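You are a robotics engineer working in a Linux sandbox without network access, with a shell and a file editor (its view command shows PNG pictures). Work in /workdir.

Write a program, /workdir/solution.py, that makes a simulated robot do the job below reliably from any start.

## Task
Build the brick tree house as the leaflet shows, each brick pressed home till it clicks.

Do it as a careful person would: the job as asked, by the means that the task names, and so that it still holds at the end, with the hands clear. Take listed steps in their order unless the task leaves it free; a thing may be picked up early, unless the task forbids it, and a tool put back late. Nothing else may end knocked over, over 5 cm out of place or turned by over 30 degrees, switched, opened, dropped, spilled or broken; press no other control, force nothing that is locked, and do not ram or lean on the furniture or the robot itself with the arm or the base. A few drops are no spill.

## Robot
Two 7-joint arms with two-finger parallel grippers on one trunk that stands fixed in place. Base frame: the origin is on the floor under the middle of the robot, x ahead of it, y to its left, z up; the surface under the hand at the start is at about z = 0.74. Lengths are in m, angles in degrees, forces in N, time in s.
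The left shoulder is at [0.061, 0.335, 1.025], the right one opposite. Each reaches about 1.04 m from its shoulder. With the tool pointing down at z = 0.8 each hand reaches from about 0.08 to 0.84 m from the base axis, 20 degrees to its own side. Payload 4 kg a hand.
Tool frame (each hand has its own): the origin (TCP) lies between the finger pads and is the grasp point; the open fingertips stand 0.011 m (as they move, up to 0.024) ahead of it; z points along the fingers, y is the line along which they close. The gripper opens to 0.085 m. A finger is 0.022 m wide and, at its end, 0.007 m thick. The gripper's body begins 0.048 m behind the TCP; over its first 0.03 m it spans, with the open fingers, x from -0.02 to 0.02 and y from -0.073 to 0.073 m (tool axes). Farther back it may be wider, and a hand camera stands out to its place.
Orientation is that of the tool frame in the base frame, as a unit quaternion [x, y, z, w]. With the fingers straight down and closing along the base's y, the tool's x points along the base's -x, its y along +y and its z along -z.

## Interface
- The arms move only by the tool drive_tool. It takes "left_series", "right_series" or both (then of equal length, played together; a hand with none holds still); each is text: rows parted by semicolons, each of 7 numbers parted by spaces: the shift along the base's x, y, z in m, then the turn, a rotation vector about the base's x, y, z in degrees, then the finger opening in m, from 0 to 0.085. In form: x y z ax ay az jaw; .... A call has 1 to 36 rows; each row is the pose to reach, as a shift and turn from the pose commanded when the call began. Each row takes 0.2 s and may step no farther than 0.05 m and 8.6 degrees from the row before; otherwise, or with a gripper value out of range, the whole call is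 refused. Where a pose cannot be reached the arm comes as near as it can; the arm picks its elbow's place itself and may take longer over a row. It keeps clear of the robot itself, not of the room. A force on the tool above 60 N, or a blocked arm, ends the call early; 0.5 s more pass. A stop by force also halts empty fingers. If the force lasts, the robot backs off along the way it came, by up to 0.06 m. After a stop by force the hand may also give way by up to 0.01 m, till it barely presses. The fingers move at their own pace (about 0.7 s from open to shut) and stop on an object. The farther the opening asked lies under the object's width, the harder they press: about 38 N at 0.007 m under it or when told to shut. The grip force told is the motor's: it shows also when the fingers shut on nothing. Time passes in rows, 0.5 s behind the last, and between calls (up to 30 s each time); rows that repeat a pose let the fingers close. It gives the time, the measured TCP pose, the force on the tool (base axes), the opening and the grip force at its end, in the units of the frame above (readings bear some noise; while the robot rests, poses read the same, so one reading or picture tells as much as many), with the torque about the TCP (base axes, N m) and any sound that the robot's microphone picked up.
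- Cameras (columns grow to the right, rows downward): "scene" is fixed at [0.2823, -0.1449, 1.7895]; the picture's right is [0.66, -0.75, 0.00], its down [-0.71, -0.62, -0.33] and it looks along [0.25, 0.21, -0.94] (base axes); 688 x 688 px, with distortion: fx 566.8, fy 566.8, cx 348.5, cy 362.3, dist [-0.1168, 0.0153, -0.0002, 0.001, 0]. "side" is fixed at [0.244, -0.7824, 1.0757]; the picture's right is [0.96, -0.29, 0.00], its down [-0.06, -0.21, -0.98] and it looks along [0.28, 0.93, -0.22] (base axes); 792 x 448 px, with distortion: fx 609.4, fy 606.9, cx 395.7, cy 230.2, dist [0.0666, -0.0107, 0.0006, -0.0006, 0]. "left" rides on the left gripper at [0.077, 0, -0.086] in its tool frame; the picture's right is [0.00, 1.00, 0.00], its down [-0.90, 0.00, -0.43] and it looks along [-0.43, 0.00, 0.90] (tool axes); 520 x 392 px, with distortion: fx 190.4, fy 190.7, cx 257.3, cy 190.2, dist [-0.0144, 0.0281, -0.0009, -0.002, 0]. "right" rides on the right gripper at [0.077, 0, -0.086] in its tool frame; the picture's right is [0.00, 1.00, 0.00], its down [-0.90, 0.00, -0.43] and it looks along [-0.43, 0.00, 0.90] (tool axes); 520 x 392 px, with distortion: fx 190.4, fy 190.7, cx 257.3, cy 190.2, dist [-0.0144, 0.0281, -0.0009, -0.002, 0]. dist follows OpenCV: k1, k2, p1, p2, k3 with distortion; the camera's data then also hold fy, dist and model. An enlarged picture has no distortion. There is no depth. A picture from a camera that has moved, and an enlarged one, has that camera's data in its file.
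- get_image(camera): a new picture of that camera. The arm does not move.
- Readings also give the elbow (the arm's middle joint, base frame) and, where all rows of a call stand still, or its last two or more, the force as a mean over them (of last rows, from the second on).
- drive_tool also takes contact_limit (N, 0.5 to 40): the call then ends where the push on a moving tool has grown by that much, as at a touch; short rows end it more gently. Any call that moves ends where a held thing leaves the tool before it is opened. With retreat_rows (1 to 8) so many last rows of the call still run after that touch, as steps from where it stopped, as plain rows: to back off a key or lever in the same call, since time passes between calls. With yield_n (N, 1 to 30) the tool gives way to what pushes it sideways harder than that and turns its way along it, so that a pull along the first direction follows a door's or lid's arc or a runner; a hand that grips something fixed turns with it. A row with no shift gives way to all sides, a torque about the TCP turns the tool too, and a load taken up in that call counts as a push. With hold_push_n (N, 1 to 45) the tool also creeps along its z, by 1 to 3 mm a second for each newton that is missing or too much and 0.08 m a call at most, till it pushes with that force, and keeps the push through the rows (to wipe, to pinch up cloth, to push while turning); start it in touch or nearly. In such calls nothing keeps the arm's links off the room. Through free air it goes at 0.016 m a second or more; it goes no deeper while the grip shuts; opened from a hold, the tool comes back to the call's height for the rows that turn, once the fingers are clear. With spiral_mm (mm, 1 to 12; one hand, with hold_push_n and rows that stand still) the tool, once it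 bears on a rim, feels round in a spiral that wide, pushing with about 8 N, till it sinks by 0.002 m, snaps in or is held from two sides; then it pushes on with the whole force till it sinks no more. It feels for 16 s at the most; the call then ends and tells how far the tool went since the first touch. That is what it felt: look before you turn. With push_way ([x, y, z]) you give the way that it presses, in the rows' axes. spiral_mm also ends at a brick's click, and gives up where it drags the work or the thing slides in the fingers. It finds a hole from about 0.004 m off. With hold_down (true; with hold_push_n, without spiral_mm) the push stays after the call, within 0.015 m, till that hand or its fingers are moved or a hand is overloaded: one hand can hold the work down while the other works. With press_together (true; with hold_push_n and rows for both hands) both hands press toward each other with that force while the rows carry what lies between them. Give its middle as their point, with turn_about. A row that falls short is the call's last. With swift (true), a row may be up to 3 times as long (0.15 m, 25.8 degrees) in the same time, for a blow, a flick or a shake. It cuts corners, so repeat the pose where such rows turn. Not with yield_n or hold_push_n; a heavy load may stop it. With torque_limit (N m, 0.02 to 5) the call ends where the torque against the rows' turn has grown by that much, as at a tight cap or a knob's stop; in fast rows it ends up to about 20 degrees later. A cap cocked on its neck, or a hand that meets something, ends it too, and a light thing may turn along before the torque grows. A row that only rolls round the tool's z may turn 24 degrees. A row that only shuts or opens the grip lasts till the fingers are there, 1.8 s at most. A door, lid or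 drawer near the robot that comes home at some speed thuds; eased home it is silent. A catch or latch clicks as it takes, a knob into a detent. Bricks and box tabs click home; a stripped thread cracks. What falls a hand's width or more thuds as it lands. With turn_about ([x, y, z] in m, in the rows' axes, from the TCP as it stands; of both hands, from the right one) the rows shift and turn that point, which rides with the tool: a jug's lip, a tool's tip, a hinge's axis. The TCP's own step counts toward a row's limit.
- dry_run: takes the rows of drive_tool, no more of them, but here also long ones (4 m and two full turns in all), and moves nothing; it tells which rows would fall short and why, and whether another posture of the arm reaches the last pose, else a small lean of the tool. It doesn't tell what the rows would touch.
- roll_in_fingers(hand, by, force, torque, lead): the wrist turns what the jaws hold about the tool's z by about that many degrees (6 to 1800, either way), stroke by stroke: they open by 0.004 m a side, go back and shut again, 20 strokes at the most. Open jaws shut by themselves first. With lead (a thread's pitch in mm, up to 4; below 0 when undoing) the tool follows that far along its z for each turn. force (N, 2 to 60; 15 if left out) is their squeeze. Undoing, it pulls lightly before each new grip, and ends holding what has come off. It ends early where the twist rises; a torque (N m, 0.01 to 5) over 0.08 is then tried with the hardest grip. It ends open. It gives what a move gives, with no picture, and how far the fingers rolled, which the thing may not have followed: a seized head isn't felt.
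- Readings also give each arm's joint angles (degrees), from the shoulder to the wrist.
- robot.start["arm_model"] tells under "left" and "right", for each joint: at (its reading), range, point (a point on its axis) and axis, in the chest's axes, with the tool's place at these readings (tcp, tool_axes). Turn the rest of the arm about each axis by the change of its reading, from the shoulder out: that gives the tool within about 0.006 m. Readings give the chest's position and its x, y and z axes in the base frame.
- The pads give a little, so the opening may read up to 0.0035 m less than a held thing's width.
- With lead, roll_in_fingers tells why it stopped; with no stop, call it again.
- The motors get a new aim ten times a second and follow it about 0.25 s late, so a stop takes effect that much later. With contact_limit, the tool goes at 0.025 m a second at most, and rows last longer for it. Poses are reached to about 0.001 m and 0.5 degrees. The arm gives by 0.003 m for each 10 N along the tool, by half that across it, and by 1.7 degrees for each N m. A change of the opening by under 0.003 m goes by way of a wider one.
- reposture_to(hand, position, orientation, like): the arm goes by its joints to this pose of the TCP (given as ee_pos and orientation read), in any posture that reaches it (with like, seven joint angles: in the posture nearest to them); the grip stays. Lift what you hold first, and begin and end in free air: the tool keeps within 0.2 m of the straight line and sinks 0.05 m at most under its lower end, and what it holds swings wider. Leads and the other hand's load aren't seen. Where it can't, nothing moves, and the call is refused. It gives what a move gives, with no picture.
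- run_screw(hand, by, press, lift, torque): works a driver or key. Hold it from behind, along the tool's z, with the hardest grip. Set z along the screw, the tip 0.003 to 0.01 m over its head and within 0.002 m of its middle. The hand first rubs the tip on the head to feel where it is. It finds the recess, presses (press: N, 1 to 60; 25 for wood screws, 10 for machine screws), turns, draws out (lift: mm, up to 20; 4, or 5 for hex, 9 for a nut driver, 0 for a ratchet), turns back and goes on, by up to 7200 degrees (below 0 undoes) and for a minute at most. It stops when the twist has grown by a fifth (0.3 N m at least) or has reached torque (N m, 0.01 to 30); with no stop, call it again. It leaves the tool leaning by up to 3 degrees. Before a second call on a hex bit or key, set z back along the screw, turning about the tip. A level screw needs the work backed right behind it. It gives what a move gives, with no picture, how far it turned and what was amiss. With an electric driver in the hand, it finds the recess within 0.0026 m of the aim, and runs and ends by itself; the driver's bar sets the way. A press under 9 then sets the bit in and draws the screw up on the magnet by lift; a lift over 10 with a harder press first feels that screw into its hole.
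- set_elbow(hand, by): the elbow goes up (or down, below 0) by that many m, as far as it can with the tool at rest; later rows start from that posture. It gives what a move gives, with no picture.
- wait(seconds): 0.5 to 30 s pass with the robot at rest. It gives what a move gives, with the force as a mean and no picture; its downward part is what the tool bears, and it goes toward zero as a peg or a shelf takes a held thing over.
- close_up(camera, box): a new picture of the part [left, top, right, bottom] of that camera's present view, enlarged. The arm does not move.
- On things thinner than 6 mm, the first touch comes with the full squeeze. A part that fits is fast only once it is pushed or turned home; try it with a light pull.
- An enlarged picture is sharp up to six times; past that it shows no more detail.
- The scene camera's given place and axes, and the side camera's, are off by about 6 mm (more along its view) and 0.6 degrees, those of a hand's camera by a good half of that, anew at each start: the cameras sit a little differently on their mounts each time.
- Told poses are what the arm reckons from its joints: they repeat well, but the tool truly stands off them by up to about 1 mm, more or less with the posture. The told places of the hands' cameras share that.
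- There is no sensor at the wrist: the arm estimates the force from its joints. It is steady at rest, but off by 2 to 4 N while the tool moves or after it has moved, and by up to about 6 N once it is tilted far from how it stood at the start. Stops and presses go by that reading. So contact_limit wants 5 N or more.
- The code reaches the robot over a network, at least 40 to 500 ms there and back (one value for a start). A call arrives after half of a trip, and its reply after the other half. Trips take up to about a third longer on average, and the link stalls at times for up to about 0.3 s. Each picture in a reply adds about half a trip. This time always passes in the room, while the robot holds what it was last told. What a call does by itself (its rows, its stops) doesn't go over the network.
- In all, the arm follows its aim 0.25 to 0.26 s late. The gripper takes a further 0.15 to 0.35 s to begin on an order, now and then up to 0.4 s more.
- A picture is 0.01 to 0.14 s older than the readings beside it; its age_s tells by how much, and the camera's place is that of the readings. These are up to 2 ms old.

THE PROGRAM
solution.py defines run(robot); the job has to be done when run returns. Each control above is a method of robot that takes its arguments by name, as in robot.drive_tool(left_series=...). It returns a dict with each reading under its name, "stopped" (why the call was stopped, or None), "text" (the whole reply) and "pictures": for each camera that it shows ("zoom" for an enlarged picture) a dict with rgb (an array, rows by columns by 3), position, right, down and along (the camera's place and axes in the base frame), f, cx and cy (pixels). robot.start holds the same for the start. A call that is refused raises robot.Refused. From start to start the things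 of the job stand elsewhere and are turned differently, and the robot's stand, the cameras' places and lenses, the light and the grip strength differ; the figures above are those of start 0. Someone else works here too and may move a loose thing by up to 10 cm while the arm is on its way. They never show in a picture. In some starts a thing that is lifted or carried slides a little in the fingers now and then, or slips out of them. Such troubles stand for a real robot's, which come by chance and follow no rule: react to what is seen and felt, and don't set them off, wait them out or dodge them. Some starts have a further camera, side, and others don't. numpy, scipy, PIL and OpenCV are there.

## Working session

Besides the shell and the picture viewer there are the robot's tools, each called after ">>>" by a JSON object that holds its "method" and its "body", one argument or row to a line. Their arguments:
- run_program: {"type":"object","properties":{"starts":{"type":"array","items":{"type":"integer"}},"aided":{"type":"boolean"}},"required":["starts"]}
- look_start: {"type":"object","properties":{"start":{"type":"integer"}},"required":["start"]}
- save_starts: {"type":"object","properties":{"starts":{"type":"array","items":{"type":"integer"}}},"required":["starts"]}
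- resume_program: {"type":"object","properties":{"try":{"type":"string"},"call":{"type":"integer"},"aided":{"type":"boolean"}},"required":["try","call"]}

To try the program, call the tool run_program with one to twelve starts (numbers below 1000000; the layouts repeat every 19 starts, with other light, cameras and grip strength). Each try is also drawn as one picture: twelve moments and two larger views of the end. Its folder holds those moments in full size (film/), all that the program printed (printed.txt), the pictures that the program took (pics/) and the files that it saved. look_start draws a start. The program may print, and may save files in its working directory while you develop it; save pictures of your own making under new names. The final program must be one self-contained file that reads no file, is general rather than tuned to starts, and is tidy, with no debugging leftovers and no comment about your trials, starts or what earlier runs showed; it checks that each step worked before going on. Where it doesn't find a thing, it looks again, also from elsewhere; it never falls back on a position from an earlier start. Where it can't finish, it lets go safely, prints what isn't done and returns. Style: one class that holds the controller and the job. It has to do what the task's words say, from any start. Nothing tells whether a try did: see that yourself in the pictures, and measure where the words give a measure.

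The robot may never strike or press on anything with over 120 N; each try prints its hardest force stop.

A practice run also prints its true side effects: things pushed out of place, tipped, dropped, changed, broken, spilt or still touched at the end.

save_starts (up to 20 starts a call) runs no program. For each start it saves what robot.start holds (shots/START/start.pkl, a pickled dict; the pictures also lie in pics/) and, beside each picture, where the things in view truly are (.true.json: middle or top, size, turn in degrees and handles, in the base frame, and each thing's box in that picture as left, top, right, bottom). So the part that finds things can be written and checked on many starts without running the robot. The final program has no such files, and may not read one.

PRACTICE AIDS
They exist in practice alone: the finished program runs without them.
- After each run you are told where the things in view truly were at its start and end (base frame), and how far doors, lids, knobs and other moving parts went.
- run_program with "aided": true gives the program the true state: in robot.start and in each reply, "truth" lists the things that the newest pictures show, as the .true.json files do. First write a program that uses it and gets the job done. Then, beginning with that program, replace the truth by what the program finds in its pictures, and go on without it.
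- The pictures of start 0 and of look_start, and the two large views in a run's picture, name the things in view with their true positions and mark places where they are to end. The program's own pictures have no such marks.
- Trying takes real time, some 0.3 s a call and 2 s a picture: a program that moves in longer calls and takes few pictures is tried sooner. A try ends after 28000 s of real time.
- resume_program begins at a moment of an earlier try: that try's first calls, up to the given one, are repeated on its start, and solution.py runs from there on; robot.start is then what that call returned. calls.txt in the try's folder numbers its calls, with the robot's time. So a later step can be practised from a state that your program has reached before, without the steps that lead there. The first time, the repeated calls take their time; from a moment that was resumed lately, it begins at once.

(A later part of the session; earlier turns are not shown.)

```bash
cd /workdir/w; sed -n 292,640p p5_job.py
```

```text
    def take_stock(self):
        """Search while parts are missing: where one was lost or its colour seen, on the model, then all round."""
        spots = [(apply(self.board, (x, y, 0)), yaw) for x, y, yaw in
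                 product((-0.22, -0.04, 0.14), (-0.48, -0.24, 0, 0.24, 0.48), (100, -100))]
        origin, visited = self.tool(self.hand or "left")[:3, 3], []
        sides = [1, -1] * any(lead.area == np.inf and over(lead.place, self.plate, 0.1) for lead in self.leads)
        while len(self.missing()) > self.overlooked or self.stuck():
            colours = {shape(kind).colour for kind in self.missing()}
            leads = [lead for lead in self.leads if lead.colour in colours
                     and not any(length(lead.place - other) < 0.03 for other in visited)
                     and (lead.area == np.inf or not any(over(lead.place, part, 0.015) for part in self.loose))]
            if leads and len(visited) < 16:
                lead = max(leads, key=lambda lead: (inside_board(self.board, lead.place) > -0.04, lead.area))
                visited.append(lead.place)
                self.absorb(self.look_at(lead.place, 0.32 if lead.area > 0.005 else 0.19, 70 * (-1) ** len(visited)))
            elif sides:
                self.search_model(sides.pop())
            elif spots:
                spots.sort(key=lambda spot: (spot[1], -length(spot[0] - origin)))
                spot, yaw = spots.pop()
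                self.absorb(self.look_at(spot, 0.32, yaw))
            elif self.stuck():
                raise LookupError(f"not found: {', '.join(self.missing())}")
            else:
                self.overlooked = len(self.missing())
        self.leads = []

    def stuck(self):
        return self.plate is None or not any(part.kind == LEAFLET[self.built][0] for part in self.loose)

    def inspect(self, part, hand, yaw):
        """Look closely at a part; gives it as it lies now, or None where it has gone."""
        before = None
        for turn in (0, 110, -110):
            span = 0.11 + 2 * shape(part.kind).half[0] * 0.75 + 0.03 * (turn != 0)
            fresh = self.absorb(self.look_at(centre_of(part), min(span, 0.199), yaw + turn, hand))
            near = [other for other in fresh if other.kind == part.kind and length(centre_of(other) - centre_of(part)) < 0.03]
            if near:
                part = max(near, key=lambda other: other.merit)
                confirmed = before is not None and angle_between(before[:3, 2], part.pose[:3, 2]) < 12
                if confirmed or part.merit > 0.6 and part.pose[2, 2] > 0.85:
                    return part
                before = part.pose
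            elif not any(other is part for other in self.loose):
                break
        else:
            if before is not None:
                return part
        self.forget(part)
        return self.note_lost(part.kind, centre_of(part))

    def calibrate(self, hand):
        """Measure how far a hand's camera sits off its told place, from three looks at one flat part."""
        flat = [part for part in self.loose if part.pose[2, 2] > 0.999 and inside_board(self.board, centre_of(part)) > 0.01]
        for part in sorted(flat, key=lambda part: abs(range_of(hand, centre_of(part)) - 0.52))[:5]:
            way = centre_of(part) - shoulder(hand)
            rows, seen = [np.c_[0.02 * np.eye(3), np.zeros((3, 2))]], [np.zeros(3)]
            for turn in (-110, 0, 110):
                view = self.look_at(centre_of(part), 0.16, np.degrees(np.arctan2(way[1], way[0])) + turn, hand)
                found = sighting(view, part.kind, part.pose, (), 0.014, (0.3, 0.3, 8))
                if found.merit > 0.5:
                    rows.append(np.c_[view.camera[:3, :3], -np.eye(3)[:, :2]])
                    seen.append((BOARD + shape(part.kind).half[2]) * UP - centre_of(found) + centre_of(part) * (1, 1, 0))
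            rows, seen = np.concatenate(rows), np.concatenate(seen)
            solution = np.linalg.lstsq(rows, seen, rcond=None)[0]
            if len(seen) == 12 and np.abs(rows @ solution - seen).max() < 0.002:
                self.offset[hand] = self.offset[hand] + solution[:3]
                return

    def fit_plate(self, view, frame, things=(), tilt=0.3):
        """Fit the base plate with all that is built on it. Its studs also match a row off, so try the next rows."""
        def best_of(starts):
            return max((fit(view, assembly(self.built), start, (0.004, 0.004, 0.003, tilt, tilt, 3), COARSE + FINE[-2:],
                            solids_of([*things, *self.loose]), search) for start, search in starts),
                       key=lambda found: found.support)

        best = best_of([(frame, 0.0), (frame, 0.006)])
        for _ in range(4):
            hopped = best_of([(best.pose @ pose(PITCH * np.array([x, y, 0])), 0.004)
                              for x, y in ((1, 0), (-1, 0), (0, 1), (0, -1))])
            if hopped.score < best.score + 0.02 or hopped.support < best.support:
                break
            best = hopped
        return best

    def find_plate(self):
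        """Look for the base plate round its last place, and measure it afresh."""
        point, hand = centre_of(self.plate), self.hand or "left"
        for turn, span in ((0, 0.30), (90, 0.42), (-90, 0.30), (180, 0.42)):
            view = self.look_at(point, span, posture(hand, self.aim[hand]).yaw + turn)
            evidence = evidence_for(view, "green", view.hidden | area_of(view, self.loose + self.in_hand()))
            for _ in range(3):
                guesses = [frame for *_, frame in outline_guesses(view, "base plate", evidence, project(view, point))]
                point = apply(guesses[0], shape("base plate").centre)
            starts = [self.plate.pose] + [frame @ pose(turn=(0, 0, half)) for frame in guesses[:3] for half in (0, 180)]
            best = max((self.fit_plate(view, frame, self.in_hand(), 3) for frame in starts),
                       key=lambda found: found.score - apart(found.pose, self.plate.pose)[1] / 9000)
            if min(best.rim, best.score) > 0.45 and share_seen(view, "base plate", best.pose, ()) > 0.9:
                self.plate = self.grounded(view, placed("base plate", best.pose))
                self.loose = [part for part in self.loose if not sunk_into(part, self.structure())]
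                return
        raise RuntimeError("the base plate is not in sight")

    # ------------------------------------------------------------ planning

    def fit_hand(self, hand, tool, width, obstacles):
        """The opening with which a hand fits round a part, and a cost; None where it doesn't fit."""
        cost = self.effort(hand, tool)
        if cost == np.inf:
            return None
        for play in (0.008, 0.004):
            opening = min(width + 2 * play, WIDE)
            corners = apply(tool, np.r_[hand_corners(width), hand_corners(opening)])
            room = min(gap(hand_boxes(jaw), tool, obstacles) for jaw in (width, opening))
            if room > 0.002 and (corners[:, 2] - ground_under(self.board, corners)).min() > 0.0004:
                cost += 100 * intrusion(self.board, corners) + 0.003 / room + (play < 0.008)
                return SimpleNamespace(opening=opening, cost=cost)
        return None

    def seat_for(self, hand, step, grip, plate):
        """The easiest tool pose that puts a gripped part into its place in the model, with a cost."""
        found = []
        for home in homes(step, plate):
            tool = home @ grip.tool
            if abs(tool[:3, 1] @ plate[:3, 1]) > 0.9:
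                cost = max(self.effort(hand, tool), strain(hand, shifted(tool, HOVER * UP)))
                found.append(SimpleNamespace(tool=tool, cost=cost))
        return min((seat for seat in found if seat.cost < np.inf), key=lambda seat: seat.cost, default=None)

    def builders(self, plate, spare=0.0):
        """The hands that reach all of the model with the tool upright, were the base plate at this pose."""
        trunks = apply(plate, [slot(0)[:3, 3], slot(1)[:3, 3]])
        return [hand for hand in SIDES if np.all(np.abs(range_of(hand, trunks) - 0.525) < 0.15 - spare)]

    def borne(self, plate, spare=0.0):
        """Whether the base plate would lie firm under the pressing."""
        strip = apply(plate, box_corners((-0.068 - spare, -0.028 - spare, 0), (0.068 + spare, 0.028 + spare, 0)))
        ground = ground_under(self.board, strip)
        return bool(np.ptp(ground) == 0 and np.ptp(strip[:, 2]) < 0.004 and (strip[:, 2] - ground).max() < 0.008)

    def in_lane(self, part, shift):
        """The other things that a part would run into when slid so."""
        footprint, way = KDTree(skin_of([part])[:, :2]), np.linspace(0.015 * unit(shift), shift, 12)
        return [other for other in (self.plate, *self.loose) if other is not part
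                and footprint.query((skin_of([other])[::5] - way[:, None])[..., :2], distance_upper_bound=0.009)[0].min() < 1]

    def clearest(self, part, options, penalty):
        """The best shift for a part of some options (cost, shift), with a penalty for each thing in its lane."""
        return cheapest(options, lambda shift: SimpleNamespace(shift=shift, cost=penalty * len(self.in_lane(part, shift)))).shift

    def plate_shift(self):
        """The shift that takes the base plate to a place fit to build on; None where it lies well."""
        frame = self.plate.pose
        if self.borne(frame) and self.builders(frame):
            return None
        yaw, options = np.degrees(np.arctan2(frame[1, 0], frame[0, 0])), []
        for x, y in product(np.arange(-0.15, 0.1, 0.015), np.arange(-0.36, 0.37, 0.02)):
            site = pose(apply(self.board, (x, y, 0)), (0, 0, yaw))
            hands, shift = self.builders(site, 0.025), (site - frame)[:3, 3] * (1, 1, 0)
            if hands and self.borne(site, 0.022) and length(shift) > 0.02:
                options.append((length(shift) + 0.15 * (2 - len(hands)), shift))
        return self.clearest(self.plate, options, 0.12)

    def part_shift(self, part, hand):
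        """A short shift that takes a part into the open and nearer to the arms, and not against the board's rim."""
        start, options = centre_of(part), []
        for yaw, distance in product(range(0, 360, 20), (0.04, 0.07, 0.10)):
            way = pose(turn=(0, 0, yaw))[:3, 0]
            cost = self.rate_sites(part.kind, [start + distance * way], hand, self.obstacles(part))[1][0]
            uphill = ground_under(self.board, start + (distance + 0.02) * way) > ground_under(self.board, start)
            options.append((cost + 5 * distance + 100 * uphill, distance * way))
        return self.clearest(part, options, 5)

    def grip_cost(self, hand, part, grip):
        lean = angle_between(part.pose[:3, :3] @ grip.tool[:3, 2], -UP)
        return grip.cost + (lean / 30) ** 2 + 0.2 * (hand != self.hand) if lean < 61 else np.inf

    def plan_seating(self, part, obstacles=None):
        """The best way to take a part and put it straight into the model, or None."""
        built, obstacles = skin_of(self.structure()), self.obstacles(part) if obstacles is None else obstacles

        def complete(hand, grip):
            take = self.fit_hand(hand, part.pose @ grip.tool, grip.width, obstacles)
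            seat = take and self.seat_for(hand, self.built, grip, self.plate.pose)
            if seat and gap(hand_boxes(grip.width), seat.tool, built) > 0.0015:
                return SimpleNamespace(part=part, hand=hand, grip=grip, opening=take.opening, put=None,
                                       cost=take.cost + seat.cost)
            return None

        options = [(self.grip_cost(hand, part, grip) + 30 * (1 + grip.tool[2, 2]), hand, grip)
                   for hand in SIDES for grip in grips(part.kind) if grip.seats]
        return cheapest([option for option in options if option[0] < np.inf], complete)

    def rate_sites(self, kind, sites, hand, obstacles):
        """The room that a part would have at some places, and a cost for little room and for a long reach."""
        sites, things = np.asarray(sites), np.r_[obstacles, self.lane][::3]
        room = (cdist(sites[:, :2], things[:, :2]) - 0.8 * (things[:, 2] - BOARD - 0.03).clip(0)).min(1)
        room = np.minimum(room, inside_board(self.board, sites) + 0.02) - length(shape(kind).half)
        builders = self.builders(self.plate.pose) or list(SIDES)
        reach = np.maximum(range_of(hand, sites), np.min([range_of(side, sites) for side in builders], 0))
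        return room, 60 * (0.035 - room).clip(0) + 30 * (reach - 0.65).clip(0)

    def free_sites(self, kind, start, hand, obstacles):
        """Clear places on the board that this hand and one that builds both reach, the best first."""
        sites = apply(self.board, [(x, y, 0) for x in np.arange(-0.14, 0.15, 0.02) for y in np.arange(-0.40, 0.41, 0.02)])
        room, cost = self.rate_sites(kind, sites, hand, obstacles)
        cost += np.linalg.norm(sites - start, axis=1)
        return [sites[index] for index in cost.argsort()[:24:3] if room[index] > 0.004]

    def plan_putting(self, kind, hand, grip, resting, sites, obstacles, ready):
        """A pose at one of some sites to set a gripped part down in, resting in a given way; or None.

        With ready it must be possible to take the part from there straight into the model. A part
        that lies on its side is easiest to tip up with its studs across the arm's way.
        """
        solid = shape(kind)
        resting = shifted(resting, -apply(resting, solid.centre) * (1, 1, 0) - lowest(kind, resting) * UP)
        tool = resting @ grip.tool
        if apply(tool, hand_corners(grip.width))[:, 2].min() < 0.0004:
            return None
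        for rank, site in enumerate(sites):
            plans = []
            for yaw in range(0, 360, 20):
                frame = pose(site, (0, 0, yaw)) @ resting
                put = self.fit_hand(hand, frame @ grip.tool, grip.width, obstacles)
                if put:
                    endwise = abs(frame[:3, 2] @ unit((site - shoulder(hand)) * (1, 1, 0)) + 0.15)
                    turn = apart(frame @ grip.tool, self.aim[hand])[1]
                    plans.append(SimpleNamespace(pose=frame, opening=put.opening,
                                                 cost=put.cost + 2 * endwise + turn / 500 + 0.1 * rank))
            for plan in sorted(plans, key=lambda plan: plan.cost)[:4]:
                if not ready or self.plan_seating(placed(kind, plan.pose), obstacles):
                    return plan
        return None

    def plan_moving(self, part, ready, ways=None):
        """The best way to take a part and set it down elsewhere, turned toward upright; or None."""
        obstacles = self.obstacles(part)
        sites = {hand: self.free_sites(part.kind, centre_of(part), hand, obstacles) for hand in SIDES}

        def complete(hand, grip, resting, upright):
            take = self.fit_hand(hand, part.pose @ grip.tool, grip.width, obstacles)
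            put = take and self.plan_putting(part.kind, hand, grip, resting, sites[hand], obstacles, ready and upright)
            return put and SimpleNamespace(part=part, hand=hand, grip=grip, opening=take.opening, put=put,
                                           cost=take.cost + put.cost)

        options = []
        for grip, (resting, regrasps) in product(grips(part.kind), ways or restings(part.kind)):
            across, ahead = resting[2, :3] @ grip.tool[:3, 1:3]
            if abs(across) < 0.1 and ahead < -0.49:
                lean = np.degrees(np.arccos(-ahead.clip(-1, 1)))
                options += [(self.grip_cost(hand, part, grip) + (lean / 30) ** 2 + 20 * regrasps,
                             hand, grip, resting, regrasps == 0) for hand in SIDES]
        return cheapest([option for option in options if option[0] < np.inf], complete)

    def plan_using(self, part):
        return self.plan_seating(part) or self.plan_moving(part, True) or self.plan_freeing(part)

    def plan_clearing(self, part):
        return self.plan_moving(part, False) or self.plan_freeing(part)

    def plan_freeing(self, part):
        """A way to carry a part that can't be turned over where it lies into the open, just as it lies."""
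        return self.plan_moving(part, False, [(pose(turn=part.pose[:3, :3]), 1)]) if part.pose[2, 2] < 0.9 else None

    def plan_dragging(self, part, shift):
        """A hand and its pose with the shut fingertips on a part, from which it can slide the part so.

        They bear on it behind its middle, or it would tip over.
        """
        solid, upward = shape(part.kind), np.abs(part.pose[2, :3]).argmax() == np.arange(3)
        half = np.diff(solid.box, axis=0)[0] / 2
        local = solid.skin - solid.box.mean(0)
        top = local @ (upward * np.sign(part.pose[2, :3])) > half @ upward - 1e-6
        spots = skin_of([part])[top & (upward | (np.abs(local) < half - 0.004)).all(1)]
        cost = np.linalg.norm(spots - centre_of(part) + 0.011 * unit(shift), axis=1)
        cost += 10 * (0.005 - inside_board(self.board, spots)).clip(0)
        others = self.structure()[1:] if part is self.plate else self.structure()
        obstacles = skin_of(others + [other for other in self.loose if other is not part])
        for spot in spots[cost.argsort()[::12]]:
            for hand in sorted(SIDES, key=lambda side: max(range_of(side, np.array([spot, spot + shift])))):
                for stance in stances(hand, spot, 0):
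                    tools = [shifted(on_tips(stance), share * shift) for share in np.linspace(0, 1, 6)]
                    if all(self.effort(hand, shifted(tool, lift * UP)) < 1 for tool in tools for lift in (0, 0.03)) and all(
                            gap(hand_boxes(0), tool, obstacles) > 0.004
                            and intrusion(self.board, apply(tool, hand_corners(0))) < 0.005 for tool in tools):
                        return hand, tools[0]
        raise RuntimeError(f"no hand gets at the {part.kind}")

    # ------------------------------------------------------------ handling

    def take(self, plan):
        """Grip a part as planned and lift it."""
        self.use(plan.hand)
        tool = plan.part.pose @ plan.grip.tool
        self.jaw[self.hand] = plan.opening
        self.travel(drawn_in(self.hand, tool @ pose((0, 0, -0.035))))
        if abs(self.readings[f"{self.hand}_grip_width"] - plan.opening) > 0.003:
            self.set_jaw(plan.opening)
        self.move(tool, contact_limit=8)
        self.forget(plan.part)
        self.held = SimpleNamespace(kind=plan.part.kind, tool=plan.grip.tool, width=plan.grip.width)
        self.set_jaw(plan.grip.width - 0.009)
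        self.settle_tried = False
        if plan.part.pose[2, 2] > 0.97 and over(centre_of(plan.part), self.plate, 0.004):
            self.pry(plan.part)
        self.rise(0.035)

    def pry(self, part):
        """Tip a gripped part off the model's studs. Wedged on them, it would lift the whole model."""
        tool, obstacles, boxes = self.aim[self.hand], self.obstacles(), hand_boxes(self.held.width)
        pivot = pose(centre_of(part), tool[:3, :3])
        ways = [pivot @ pose(turn=(angle, 0, 0)) @ inverse(pivot) @ tool for angle in (15, -15)]
        tipped = min(ways, key=lambda way: strain(self.hand, way) - 200 * gap(boxes, shifted(way, 0.01 * UP), obstacles))
        self.drive(self.path_to(tipped) + [tipped], contact_limit=25)

    def release(self, opening):
        self.held = None
        self.set_jaw(opening)
        self.rise(0.035)

    def set_down(self, put):
        """Lower the held part onto the board and let go of it."""
        tool = put.pose @ self.held.tool
        self.travel(drawn_in(self.hand, shifted(tool, 0.03 * UP)))
        self.drive(self.path_to(tool, step=0.004), contact_limit=7)
        self.loose.append(placed(self.held.kind, put.pose))
        if put.pose[2, 2] < 0.9:
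            self.avoid.append((self.hand, tool))
        self.release(put.opening)

    def drag(self, part, shift):
        """Press on a part with the shut fingers and slide it."""
        hand, tool = self.plan_dragging(part, shift)
        self.use(hand)
        self.jaw[hand] = 0
        self.travel(shifted(tool, 0.025 * UP))
        self.set_jaw(0)
        if self.drive(self.path_to(shifted(tool, -0.016 * UP), step=0.003), contact_limit=6):
            self.drive([self.aim[hand]] * 8 + self.path_to(shifted(self.aim[hand], shift), step=0.01),
                       hold_push_n=8, push_way=[0, 0, -1])
            self.aim[hand] = self.tool(hand)
            part.pose = shifted(part.pose, (self.aim[hand] - tool)[:3, 3] * (1, 1, 0))
        self.avoid.append((hand, tool))
        self.rise(0.04)

    def fit_held(self, view):
        """Measure how the held part sits between the fingers; it may have slid or tipped there."""
```

```bash
cd /workdir/w; cat p1_geometry.py p2_fit.py
```

```text
"""Build the brick tree house of the leaflet with two arms and their hand cameras.

Poses are 4 x 4 matrices. A part's own frame has its origin in the middle of its underside,
x along its length (a slope falls toward +x) and z along its studs.
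"""
from collections import Counter
from contextlib import suppress
from functools import lru_cache
from itertools import islice, product
from types import SimpleNamespace

import cv2
import numpy as np
from scipy.spatial import KDTree
from scipy.spatial.distance import cdist
from scipy.spatial.transform import Rotation

# ---------------------------------------------------------------- the bricks and the leaflet

PITCH, PLAY = 0.016, 0.0004
BRICK, PLATE, SLOPE_LIP = 0.0192, 0.0064, 0.0066
STUD_HEIGHT, STUD_RADIUS, STUD_BORE = 0.0042, 0.0046, 0.0029
WALL, TUBE_RADII = 0.0029, (0.0049, 0.0065)

# kind: colour, studs along, studs across, height
KINDS = {
    "base plate": ("green", 12, 6, PLATE),
    "brown 2x2": ("brown", 2, 2, BRICK),
    "orange 2x8": ("orange", 8, 2, PLATE),
    "red 2x4": ("red", 4, 2, BRICK),
    "red 2x2": ("red", 2, 2, BRICK),
    "yellow 2x2": ("yellow", 2, 2, BRICK),
    "blue slope": ("blue", 2, 2, BRICK),
    "green 2x6": ("green", 6, 2, BRICK),
    "light green 2x4": ("light green", 4, 2, BRICK),
    "green 2x2": ("green", 2, 2, BRICK),
}

# The leaflet's steps 2 to 10. All parts stand on the base plate's two middle rows.
# kind, first stud column (of 0 to 11), bricks beneath, plates beneath, turn
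LEAFLET = [
    ("brown 2x2", 2, 0, 1, 0), ("brown 2x2", 8, 0, 1, 0),
    ("brown 2x2", 2, 1, 1, 0), ("brown 2x2", 8, 1, 1, 0),
    ("orange 2x8", 2, 2, 1, 0),
    ("red 2x4", 2, 2, 2, 0), ("brown 2x2", 8, 2, 2, 0),
    ("yellow 2x2", 2, 3, 2, 0), ("red 2x2", 4, 3, 2, 0), ("brown 2x2", 8, 3, 2, 0),
    ("blue slope", 2, 4, 2, 180), ("blue slope", 4, 4, 2, 0),
    ("green 2x6", 6, 4, 2, 0),
    ("light green 2x4", 7, 5, 2, 0),
    ("green 2x2", 8, 6, 2, 0),
]
TOPS = (10, 11, 14)  # the steps whose parts have nothing on them


# ---------------------------------------------------------------- poses and shapes

UP = np.array([0, 0, 1.0])


def pose(place=(0, 0, 0), turn=(0, 0, 0)):
    """A pose from a position and a rotation matrix or a rotation vector in degrees."""
    result = np.eye(4)
    turn = np.asarray(turn, float)
    result[:3, :3] = turn if turn.ndim == 2 else Rotation.from_rotvec(turn, degrees=True).as_matrix()
    result[:3, 3] = place
    return result


def inverse(frame):
    return pose(-frame[:3, :3].T @ frame[:3, 3], frame[:3, :3].T)


def apply(frame, points):
    return np.asarray(points) @ frame[:3, :3].T + frame[:3, 3]


def turn_of(frame):
    return Rotation.from_matrix(frame[:3, :3]).as_rotvec(degrees=True)


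def shifted(frame, shift):
    return pose(frame[:3, 3] + shift, frame[:3, :3])


def length(vector):
    return float(np.linalg.norm(vector))


def unit(vectors):
    vectors = np.asarray(vectors, float)
    return vectors / np.maximum(np.linalg.norm(vectors, axis=-1, keepdims=True), 1e-12)


def angle_between(a, b):
    return float(np.degrees(np.arccos(np.clip(unit(a) @ unit(b), -1, 1))))


def turn_between(a, b):
    """The shortest turn from one direction to another, as a rotation vector in degrees."""
    return unit(np.cross(a, b)) * angle_between(a, b)


def apart(a, b):
    """The distance and the angle between two poses."""
    return length(a[:3, 3] - b[:3, 3]), length(turn_of(inverse(a) @ b))


def wrapped(degrees):
    return (degrees + 180) % 360 - 180


def box_corners(low, high):
    return np.array(list(product(*zip(low, high))), float)


def box_planes(low, high):
    """The planes (normal, offset) of a box; inside is where normal . point < offset."""
    return np.c_[np.r_[np.eye(3), -np.eye(3)], np.r_[high, np.negative(low)]]


@lru_cache(None)
def shape(kind):
    """The solid of a kind of part, with points along all the edges that a camera can see of it."""
    colour, columns, rows, height = KINDS[kind]
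    x, y = (columns * PITCH - PLAY) / 2, (rows * PITCH - PLAY) / 2
    sloped = kind == "blue slope"
    profile = [(-x, 0), (x, 0)] + ([(x, SLOPE_LIP), (0, height)] if sloped else [(x, height)]) + [(-x, height)]
    profile = np.array([(a, 0, b) for a, b in profile])
    studs = np.array([((i - (columns - 1) / 2) * PITCH, (j - (rows - 1) / 2) * PITCH)
                      for i in range(1 if sloped else columns) for j in range(rows)])
    across = np.array([0, 1.0, 0])
    samples = []

    def line(a, b, first, second, role):
        count = max(2, round(length(b - a) / 0.002))
        for share in (np.arange(count) + 0.5) / count:
            samples.append(np.r_[a + share * (b - a), unit(b - a), first, second, role])

    def circle(centre, radius, face, role, walled=False):
        for angle in np.radians(np.arange(15, 360, 30)):
            out = np.array([np.cos(angle), np.sin(angle), 0])
            samples.append(np.r_[centre + radius * out, np.cross(UP, out), face, out if walled else face, role])

    normals = unit(np.cross(across, np.roll(profile, -1, 0) - profile))
    for i, corner in enumerate(profile):
        line(corner - y * across, corner + y * across, normals[i - 1], normals[i], 0)
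        for side in (-across, across):
            line(corner + y * side, profile[(i + 1) % len(profile)] + y * side, normals[i], side, 0)
    for stud in studs:
        circle(np.r_[stud, height + STUD_HEIGHT], STUD_RADIUS, UP, 1, walled=True)
        circle(np.r_[stud, height + STUD_HEIGHT], STUD_BORE, UP, 1)
        circle(np.r_[stud, height], STUD_RADIUS, UP, 2, walled=True)
    if rows == 2:
        rim = np.array([(-1, -1, 0), (1, -1, 0), (1, 1, 0), (-1, 1, 0)]) * (x - WALL, y - WALL, 0)
        for i in range(4):
            line(rim[i - 1], rim[i], -UP, -UP, 1)
        for i, radius in product(range(columns - 1), TUBE_RADII):
            circle(np.array([(i + 1 - columns / 2) * PITCH, 0, 0]), radius, -UP, 1)
    samples = np.array(samples)
    body = np.r_[profile - y * across, profile + y * across]
    tops = samples[(samples[:, 12] == 1) & (samples[:, 2] > height) & (samples[:, 11] == 0), :3]
    box = np.array([(-x, -y, 0), (x, y, height + STUD_HEIGHT)])
    grid = np.array(list(product(*(np.linspace(a, b, 2 + int((b - a) / 0.006)) for a, b in box.T))))
    return SimpleNamespace(
        colour=colour, half=np.array([x, y, height / 2]), height=height, sloped=sloped, studs=studs,
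        centre=np.array([0, 0, height / 2]), body=body, outline=np.r_[body, tops],
        period=360 if sloped else 90 if columns == rows else 180,
        box=box, skin=grid[np.isclose(grid[:, None], box).any((1, 2))],
        planes=np.r_[np.c_[normals, (normals * profile).sum(1)], [(0, 1, 0, y), (0, -1, 0, y)]],
        points=samples[:, :3], tangents=samples[:, 3:6], faces=(samples[:, 6:9], samples[:, 9:12]),
        on_body=samples[:, 12] == 0, concave=samples[:, 12] == 2)


def slot(step):
    """Where a step of the leaflet puts its part, in the base plate's frame."""
    kind, column, bricks, plates, turn = LEAFLET[step]
    return pose(((column + KINDS[kind][1] / 2 - 6) * PITCH, 0, bricks * BRICK + plates * PLATE), (0, 0, turn))


def homes(step, plate):
    """The poses in which a step's part is in its place: several, where it looks the same when turned."""
    return [plate @ slot(step) @ pose(turn=(0, 0, turn)) for turn in range(0, 360, shape(LEAFLET[step][0]).period)]


def placed(kind, frame):
    return SimpleNamespace(kind=kind, pose=frame, merit=0.6)


def lowest(kind, frame):
    return float(apply(frame, shape(kind).outline)[:, 2].min())


def centre_of(part):
    return apply(part.pose, shape(part.kind).centre)


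def skin_of(parts):
    """Points all over the boxes round some parts."""
    return np.concatenate([np.zeros((0, 3))] + [apply(part.pose, shape(part.kind).skin) for part in parts])


def assembly(steps):
    """The base plate and the parts of so many steps, as (kind, pose in the base plate's frame)."""
    return [("base plate", np.eye(4))] + [(LEAFLET[i][0], slot(i)) for i in range(steps)]


def open_studs(steps):
    """The feet of the studs that are still bare after so many steps, in the base plate's frame."""
    feet = np.concatenate([apply(place, [(*stud, shape(kind).height) for stud in shape(kind).studs])
                           for kind, place in assembly(steps)])
    for step in range(steps):
        feet = feet[~beneath(step, feet)]
    return feet


def beneath(step, feet):
    return (np.abs(apply(inverse(slot(step)), feet)) < (*shape(LEAFLET[step][0]).half[:2], 0.001)).all(1)


@lru_cache(None)
def studs_under(step):
    """The feet of the studs that a step's part is pressed onto."""
    feet = open_studs(step)
    return feet[beneath(step, feet)]


def fingertip(opening):
    """How far the fingertips stand ahead of the TCP; they swing on links as they close."""
    return 0.024 - 0.057 + np.sqrt(0.057 ** 2 - (opening / 2 - 0.0063) ** 2)


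@lru_cache(None)
def hand_boxes(opening):
    """Boxes (low, high) in the tool frame: eight hold the fingers, three the wrist and its camera."""
    tip, half = fingertip(opening), opening / 2
    finger = [((-0.011, half, tip - 0.004), (0.011, half + 0.007, tip)),
              ((-0.011, half, tip - 0.038), (0.011, half + 0.013, tip - 0.004)),
              ((-0.018, half - 0.002, tip - 0.056), (0.018, half + 0.029, tip - 0.038)),
              ((-0.020, 0.0, -0.095), (0.020, max(0.062, half + 0.031), tip - 0.056))]
    mirrored = [((a[0], -b[1], a[2]), (b[0], -a[1], b[2])) for a, b in finger]
    return np.array(finger + mirrored + [((-0.056, -0.045, -0.330), (0.040, 0.045, -0.080)),
                                         ((0.040, -0.016, -0.135), (0.098, 0.016, -0.080)),
                                         ((0.040, -0.050, -0.330), (0.085, 0.050, -0.135))])


# ---------------------------------------------------------------- fitting shapes to pictures

def camera_of(picture):
    axes = np.c_[picture["right"], picture["down"], picture["along"]]
    return pose(picture["position"], Rotation.from_matrix(axes).as_matrix())


def make_view(picture, offset, tool, opening):
    """A hand camera's enlarged picture, with the camera's pose and the fingers that hide part of it."""
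    rgb, fingers = picture["rgb"].astype(np.float32), hand_boxes(opening)[:8]
    view = SimpleNamespace(rgb=rgb, camera=camera_of(picture) @ pose(offset), f=picture["f"], blurred={}, slopes={},
                           centre=np.array([picture["cx"], picture["cy"]]), size=np.array(rgb.shape[1::-1]),
                           blockers=[(box_planes(*box), tool, -0.002) for box in fingers])
    view.hidden = np.any([paint(view, apply(tool, box_corners(*box)), 0.004) for box in fingers], 0)
    view.model, hsv = np.zeros_like(view.hidden), balanced(view)
    view.masks = {colour: colour_mask(hsv, colour) & ~view.hidden for colour in COLOURS}
    return view


def project(view, points):
    local = apply(inverse(view.camera), points)
    return view.f * local[..., :2] / np.maximum(local[..., 2:], 1e-3) + view.centre


def unproject(view, pixels, height):
    """The points at a height that are seen at these pixels."""
    pixels = np.asarray(pixels, float)
    rays = np.concatenate([(pixels - view.centre) / view.f, np.ones(pixels.shape[:-1] + (1,))], -1)
    rays = rays @ view.camera[:3, :3].T
    return view.camera[:3, 3] + rays * (height - view.camera[2, 3]) / np.minimum(rays[..., 2:], -1e-3)


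def in_picture(view, pixels, margin=2):
    return ((pixels > margin) & (pixels < view.size - 1 - margin)).all(-1)


def pixels_per_metre(view, point):
    return view.f / max(apply(inverse(view.camera), point)[2], 0.02)


def behind_solid(eye, points, planes, shrink):
    """Which of the points are hidden from the eye by a convex solid."""
    room = planes[:, 3] - shrink - planes[:, :3] @ eye
    rate = (points - eye) @ planes[:, :3].T
    share = room / np.where(np.abs(rate) < 1e-12, 1e-12, rate)
    enter = np.where(rate < 0, share, 0).max(1)
    return enter < np.where(rate >= 0, share, 1).min(1).clip(max=1)


def behind_studs(eye, points, solid):
    """Which of the points (in a part's frame, as the eye) are hidden by its studs."""
    rays = eye - points
    rise = np.where(np.abs(rays[:, 2]) < 1e-9, 1e-9, rays[:, 2])
    span = np.sort([(solid.height + z - points[:, 2]) / rise for z in (0, STUD_HEIGHT - 0.0002)], 0).clip(0, 1)
    to_stud = solid.studs[None] - points[:, None, :2]
    nearest = (to_stud * rays[:, None, :2]).sum(2) / (rays[:, :2] ** 2).sum(1)[:, None].clip(1e-12)
    nearest = nearest.clip(span[0][:, None], span[1][:, None])
    miss = ((to_stud - nearest[..., None] * rays[:, None, :2]) ** 2).sum(2).min(1)
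    return (span[1] > span[0]) & (miss < (STUD_RADIUS - 0.0003) ** 2)


def seen_edges(view, parts, frame, blockers=(), body_only=False):
    """The edge points of a group of parts that the camera sees, in the group's frame."""
    eye = apply(inverse(frame), view.camera[:3, 3])
    found = []
    for kind, place in parts:
        solid, local_eye = shape(kind), apply(inverse(place), eye)
        rays = unit(local_eye - solid.points)
        first, second = ((rays * normals).sum(1) for normals in solid.faces)
        keep = np.where(solid.concave, np.minimum(first, second) > 0.15, np.maximum(first, second) > 0.03)
        keep &= solid.on_body | (not body_only)
        rim = keep & solid.on_body if len(solid.studs) > 16 else keep.copy()
        keep[rim] = ~behind_studs(local_eye, solid.points[rim], solid)
        found.append(np.c_[apply(place, solid.points[keep]), solid.tangents[keep] @ place[:3, :3].T,
                           solid.on_body[keep]])
    found = np.concatenate(found)
    found = found[in_picture(view, project(view, apply(frame, found[:, :3])))]
    solids = [(shape(kind).planes, frame @ place, 0.0003) for kind, place in parts]
    for planes, place, shrink in solids + list(blockers) + view.blockers:
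        back = inverse(place)
        found = found[~behind_solid(apply(back, view.camera[:3, 3]), apply(back @ frame, found[:, :3]), planes, shrink)]
    return SimpleNamespace(points=found[:, :3], tangents=found[:, 3:6], on_body=found[:, 6] > 0)


def edge_pixels(view, edges, frame):
    """Where edge points fall in the picture, and the edges' normals there."""
    pixels = project(view, apply(frame, edges.points))
    along = unit(project(view, apply(frame, edges.points + 1e-4 * edges.tangents)) - pixels)
    return pixels, along[:, ::-1] * (1, -1)


def edge_profiles(view, pixels, normals, reach, step):
    """The strength of colour change across each edge point, at offsets up to reach."""
    if step not in view.blurred:
        view.blurred[step] = cv2.GaussianBlur(view.rgb + 8, (0, 0), 0.75 * step)
    count = int(np.ceil(reach / step)) + 2
    offsets = np.arange(-count, count + 1) * step
    grid = (pixels[:, None] + normals[:, None] * offsets[None, :, None]).astype(np.float32)
    sideways = (normals[:, None, ::-1] * (step, -step)).astype(np.float32)
    values = sum(cv2.remap(view.blurred[step], grid + k * sideways, None, cv2.INTER_LINEAR,
                           borderMode=cv2.BORDER_REPLICATE) for k in (-1, 0, 1)) / 3
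    values *= 8 / np.sqrt(values.mean(1, keepdims=True))
    return offsets[1:-1], np.linalg.norm(values[:, 2:] - values[:, :-2], axis=2)


def edge_matches(view, pixels, normals, spread):
    """For each edge point the offset of the likeliest edge in the picture, and that edge's weight."""
    step = max(1, int(spread / 2))
    offsets, strength = edge_profiles(view, pixels, normals, 2.5 * spread, step)
    before, here, after = strength[:, :-2], strength[:, 1:-1], strength[:, 2:]
    exact = offsets[1:-1] + step * 0.5 * (after - before) / np.maximum(2 * here - before - after, 1e-6)
    weight = ((here >= before) & (here > after)) * here ** 2 / (here ** 2 + 100)
    best = (weight * np.sqrt(here) * np.exp(-0.5 * (exact / spread).clip(-9, 9) ** 2)).argmax(1)
    rows = np.arange(len(pixels))
    return np.where(weight[rows, best] > 0, exact[rows, best], 0), weight[rows, best]


def best_shift(view, edges, frame, reach):
    """Slide a pose across the line of sight, by up to reach, to where its edges lie on the picture's.

    Gives how strong the picture's edges are there, and the pose.
    """
    scale = pixels_per_metre(view, frame[:3, 3])
    step = max(1, round(0.0006 * scale))
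    if step not in view.slopes:
        image = cv2.GaussianBlur(16 * np.sqrt(view.rgb + 8), (0, 0), 0.9 * step)
        view.slopes[step] = [cv2.Sobel(image, cv2.CV_32F, *order, scale=step / 4) for order in ((1, 0), (0, 1))]
    pixels, normals = edge_pixels(view, edges, frame)
    pick = slice(None, None, max(1, len(pixels) // 500))
    pixels, normals, weight = pixels[pick], normals[pick], np.where(edges.on_body[pick], 1, 0.5)
    span = np.arange(-round(reach * scale / step), round(reach * scale / step) + 1) * step
    shifts = np.array(list(product(span, span)))
    grid = (pixels[:, None] + shifts[None]).astype(np.float32)
    change = sum(cv2.remap(slope, grid, None, cv2.INTER_NEAREST) * normals[:, k, None, None]
                 for k, slope in enumerate(view.slopes[step]))
    strength = np.linalg.norm(change, axis=2)
    values = np.average(strength / (strength + 25), 0, weight)
    return values.max(), shifted(frame, view.camera[:3, :2] @ shifts[values.argmax()] / scale)


def fit(view, parts, frame, slack, spreads, blockers=(), search=0.0):
    """Move a group of parts from a first pose till its edges lie on those of the picture.

    slack tells how far the first pose may be off along (m) and about (degrees) its own axes;
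    spreads are the shrinking distances (m) within which an edge is looked for. The result's score
    is the share of edges found, rim that of the bodies' edges; its support also grows with their number.
    """
    first, stiffness = frame, np.diag(1 / np.r_[slack[:3], np.radians(slack[3:])] ** 2)
    result = SimpleNamespace(pose=frame, score=0.0, rim=0.0, support=0.0)
    edges = seen_edges(view, parts, frame, blockers)
    if len(edges.points) < 20:
        return result
    if search:
        frame = best_shift(view, edges, frame, search)[1]
    scale = pixels_per_metre(view, apply(frame, edges.points.mean(0)))
    for index, spread in enumerate(spreads):
        if index == len(spreads) // 2 or index == len(spreads) - 1:
            edges = seen_edges(view, parts, frame, blockers)
            if len(edges.points) < 20:
                return result
        share = np.where(edges.on_body, 1, 0.4 if spread < 0.0012 else 0.1)
        spread = max(spread * scale, 0.7)
        pixels, normals = edge_pixels(view, edges, frame)
        offsets, weight = edge_matches(view, pixels, normals, spread)
        weight = weight * share
        to_camera = inverse(view.camera) @ frame
        local = apply(to_camera, edges.points)
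        pull = np.c_[normals, -(normals * local[:, :2]).sum(1) / local[:, 2]] * view.f / local[:, 2:]
        pull = pull @ to_camera[:3, :3]
        jacobian = np.c_[pull, np.cross(edges.points, pull)]
        so_far = inverse(first) @ frame
        so_far, move = np.r_[so_far[:3, 3], np.radians(turn_of(so_far))], np.zeros(6)
        for _ in range(4):
            robust = weight / (1 + ((offsets - jacobian @ move) / (0.6 * spread)) ** 2) / (1.5 * spread) ** 2
            move = np.linalg.solve((jacobian.T * robust) @ jacobian + stiffness,
                                   jacobian.T @ (robust * offsets) - stiffness @ so_far)
        frame = frame @ pose(move[:3], np.degrees(move[3:]))
    tolerance = max(0.0003 * scale, 0.6)
    offsets, weight = edge_matches(view, *edge_pixels(view, edges, frame), tolerance)
    merit = weight * np.exp(-0.5 * (offsets / tolerance) ** 2)
    on_body = max(edges.on_body.sum(), 1)
    score = np.average(merit, weights=np.where(edges.on_body, 1, min(0.4, 0.5 * on_body / max(len(merit) - on_body, 1))))
    rim = merit[edges.on_body].sum() / on_body
    return SimpleNamespace(pose=frame, score=float(score), rim=float(rim), support=float((score - 0.35) * on_body))
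```

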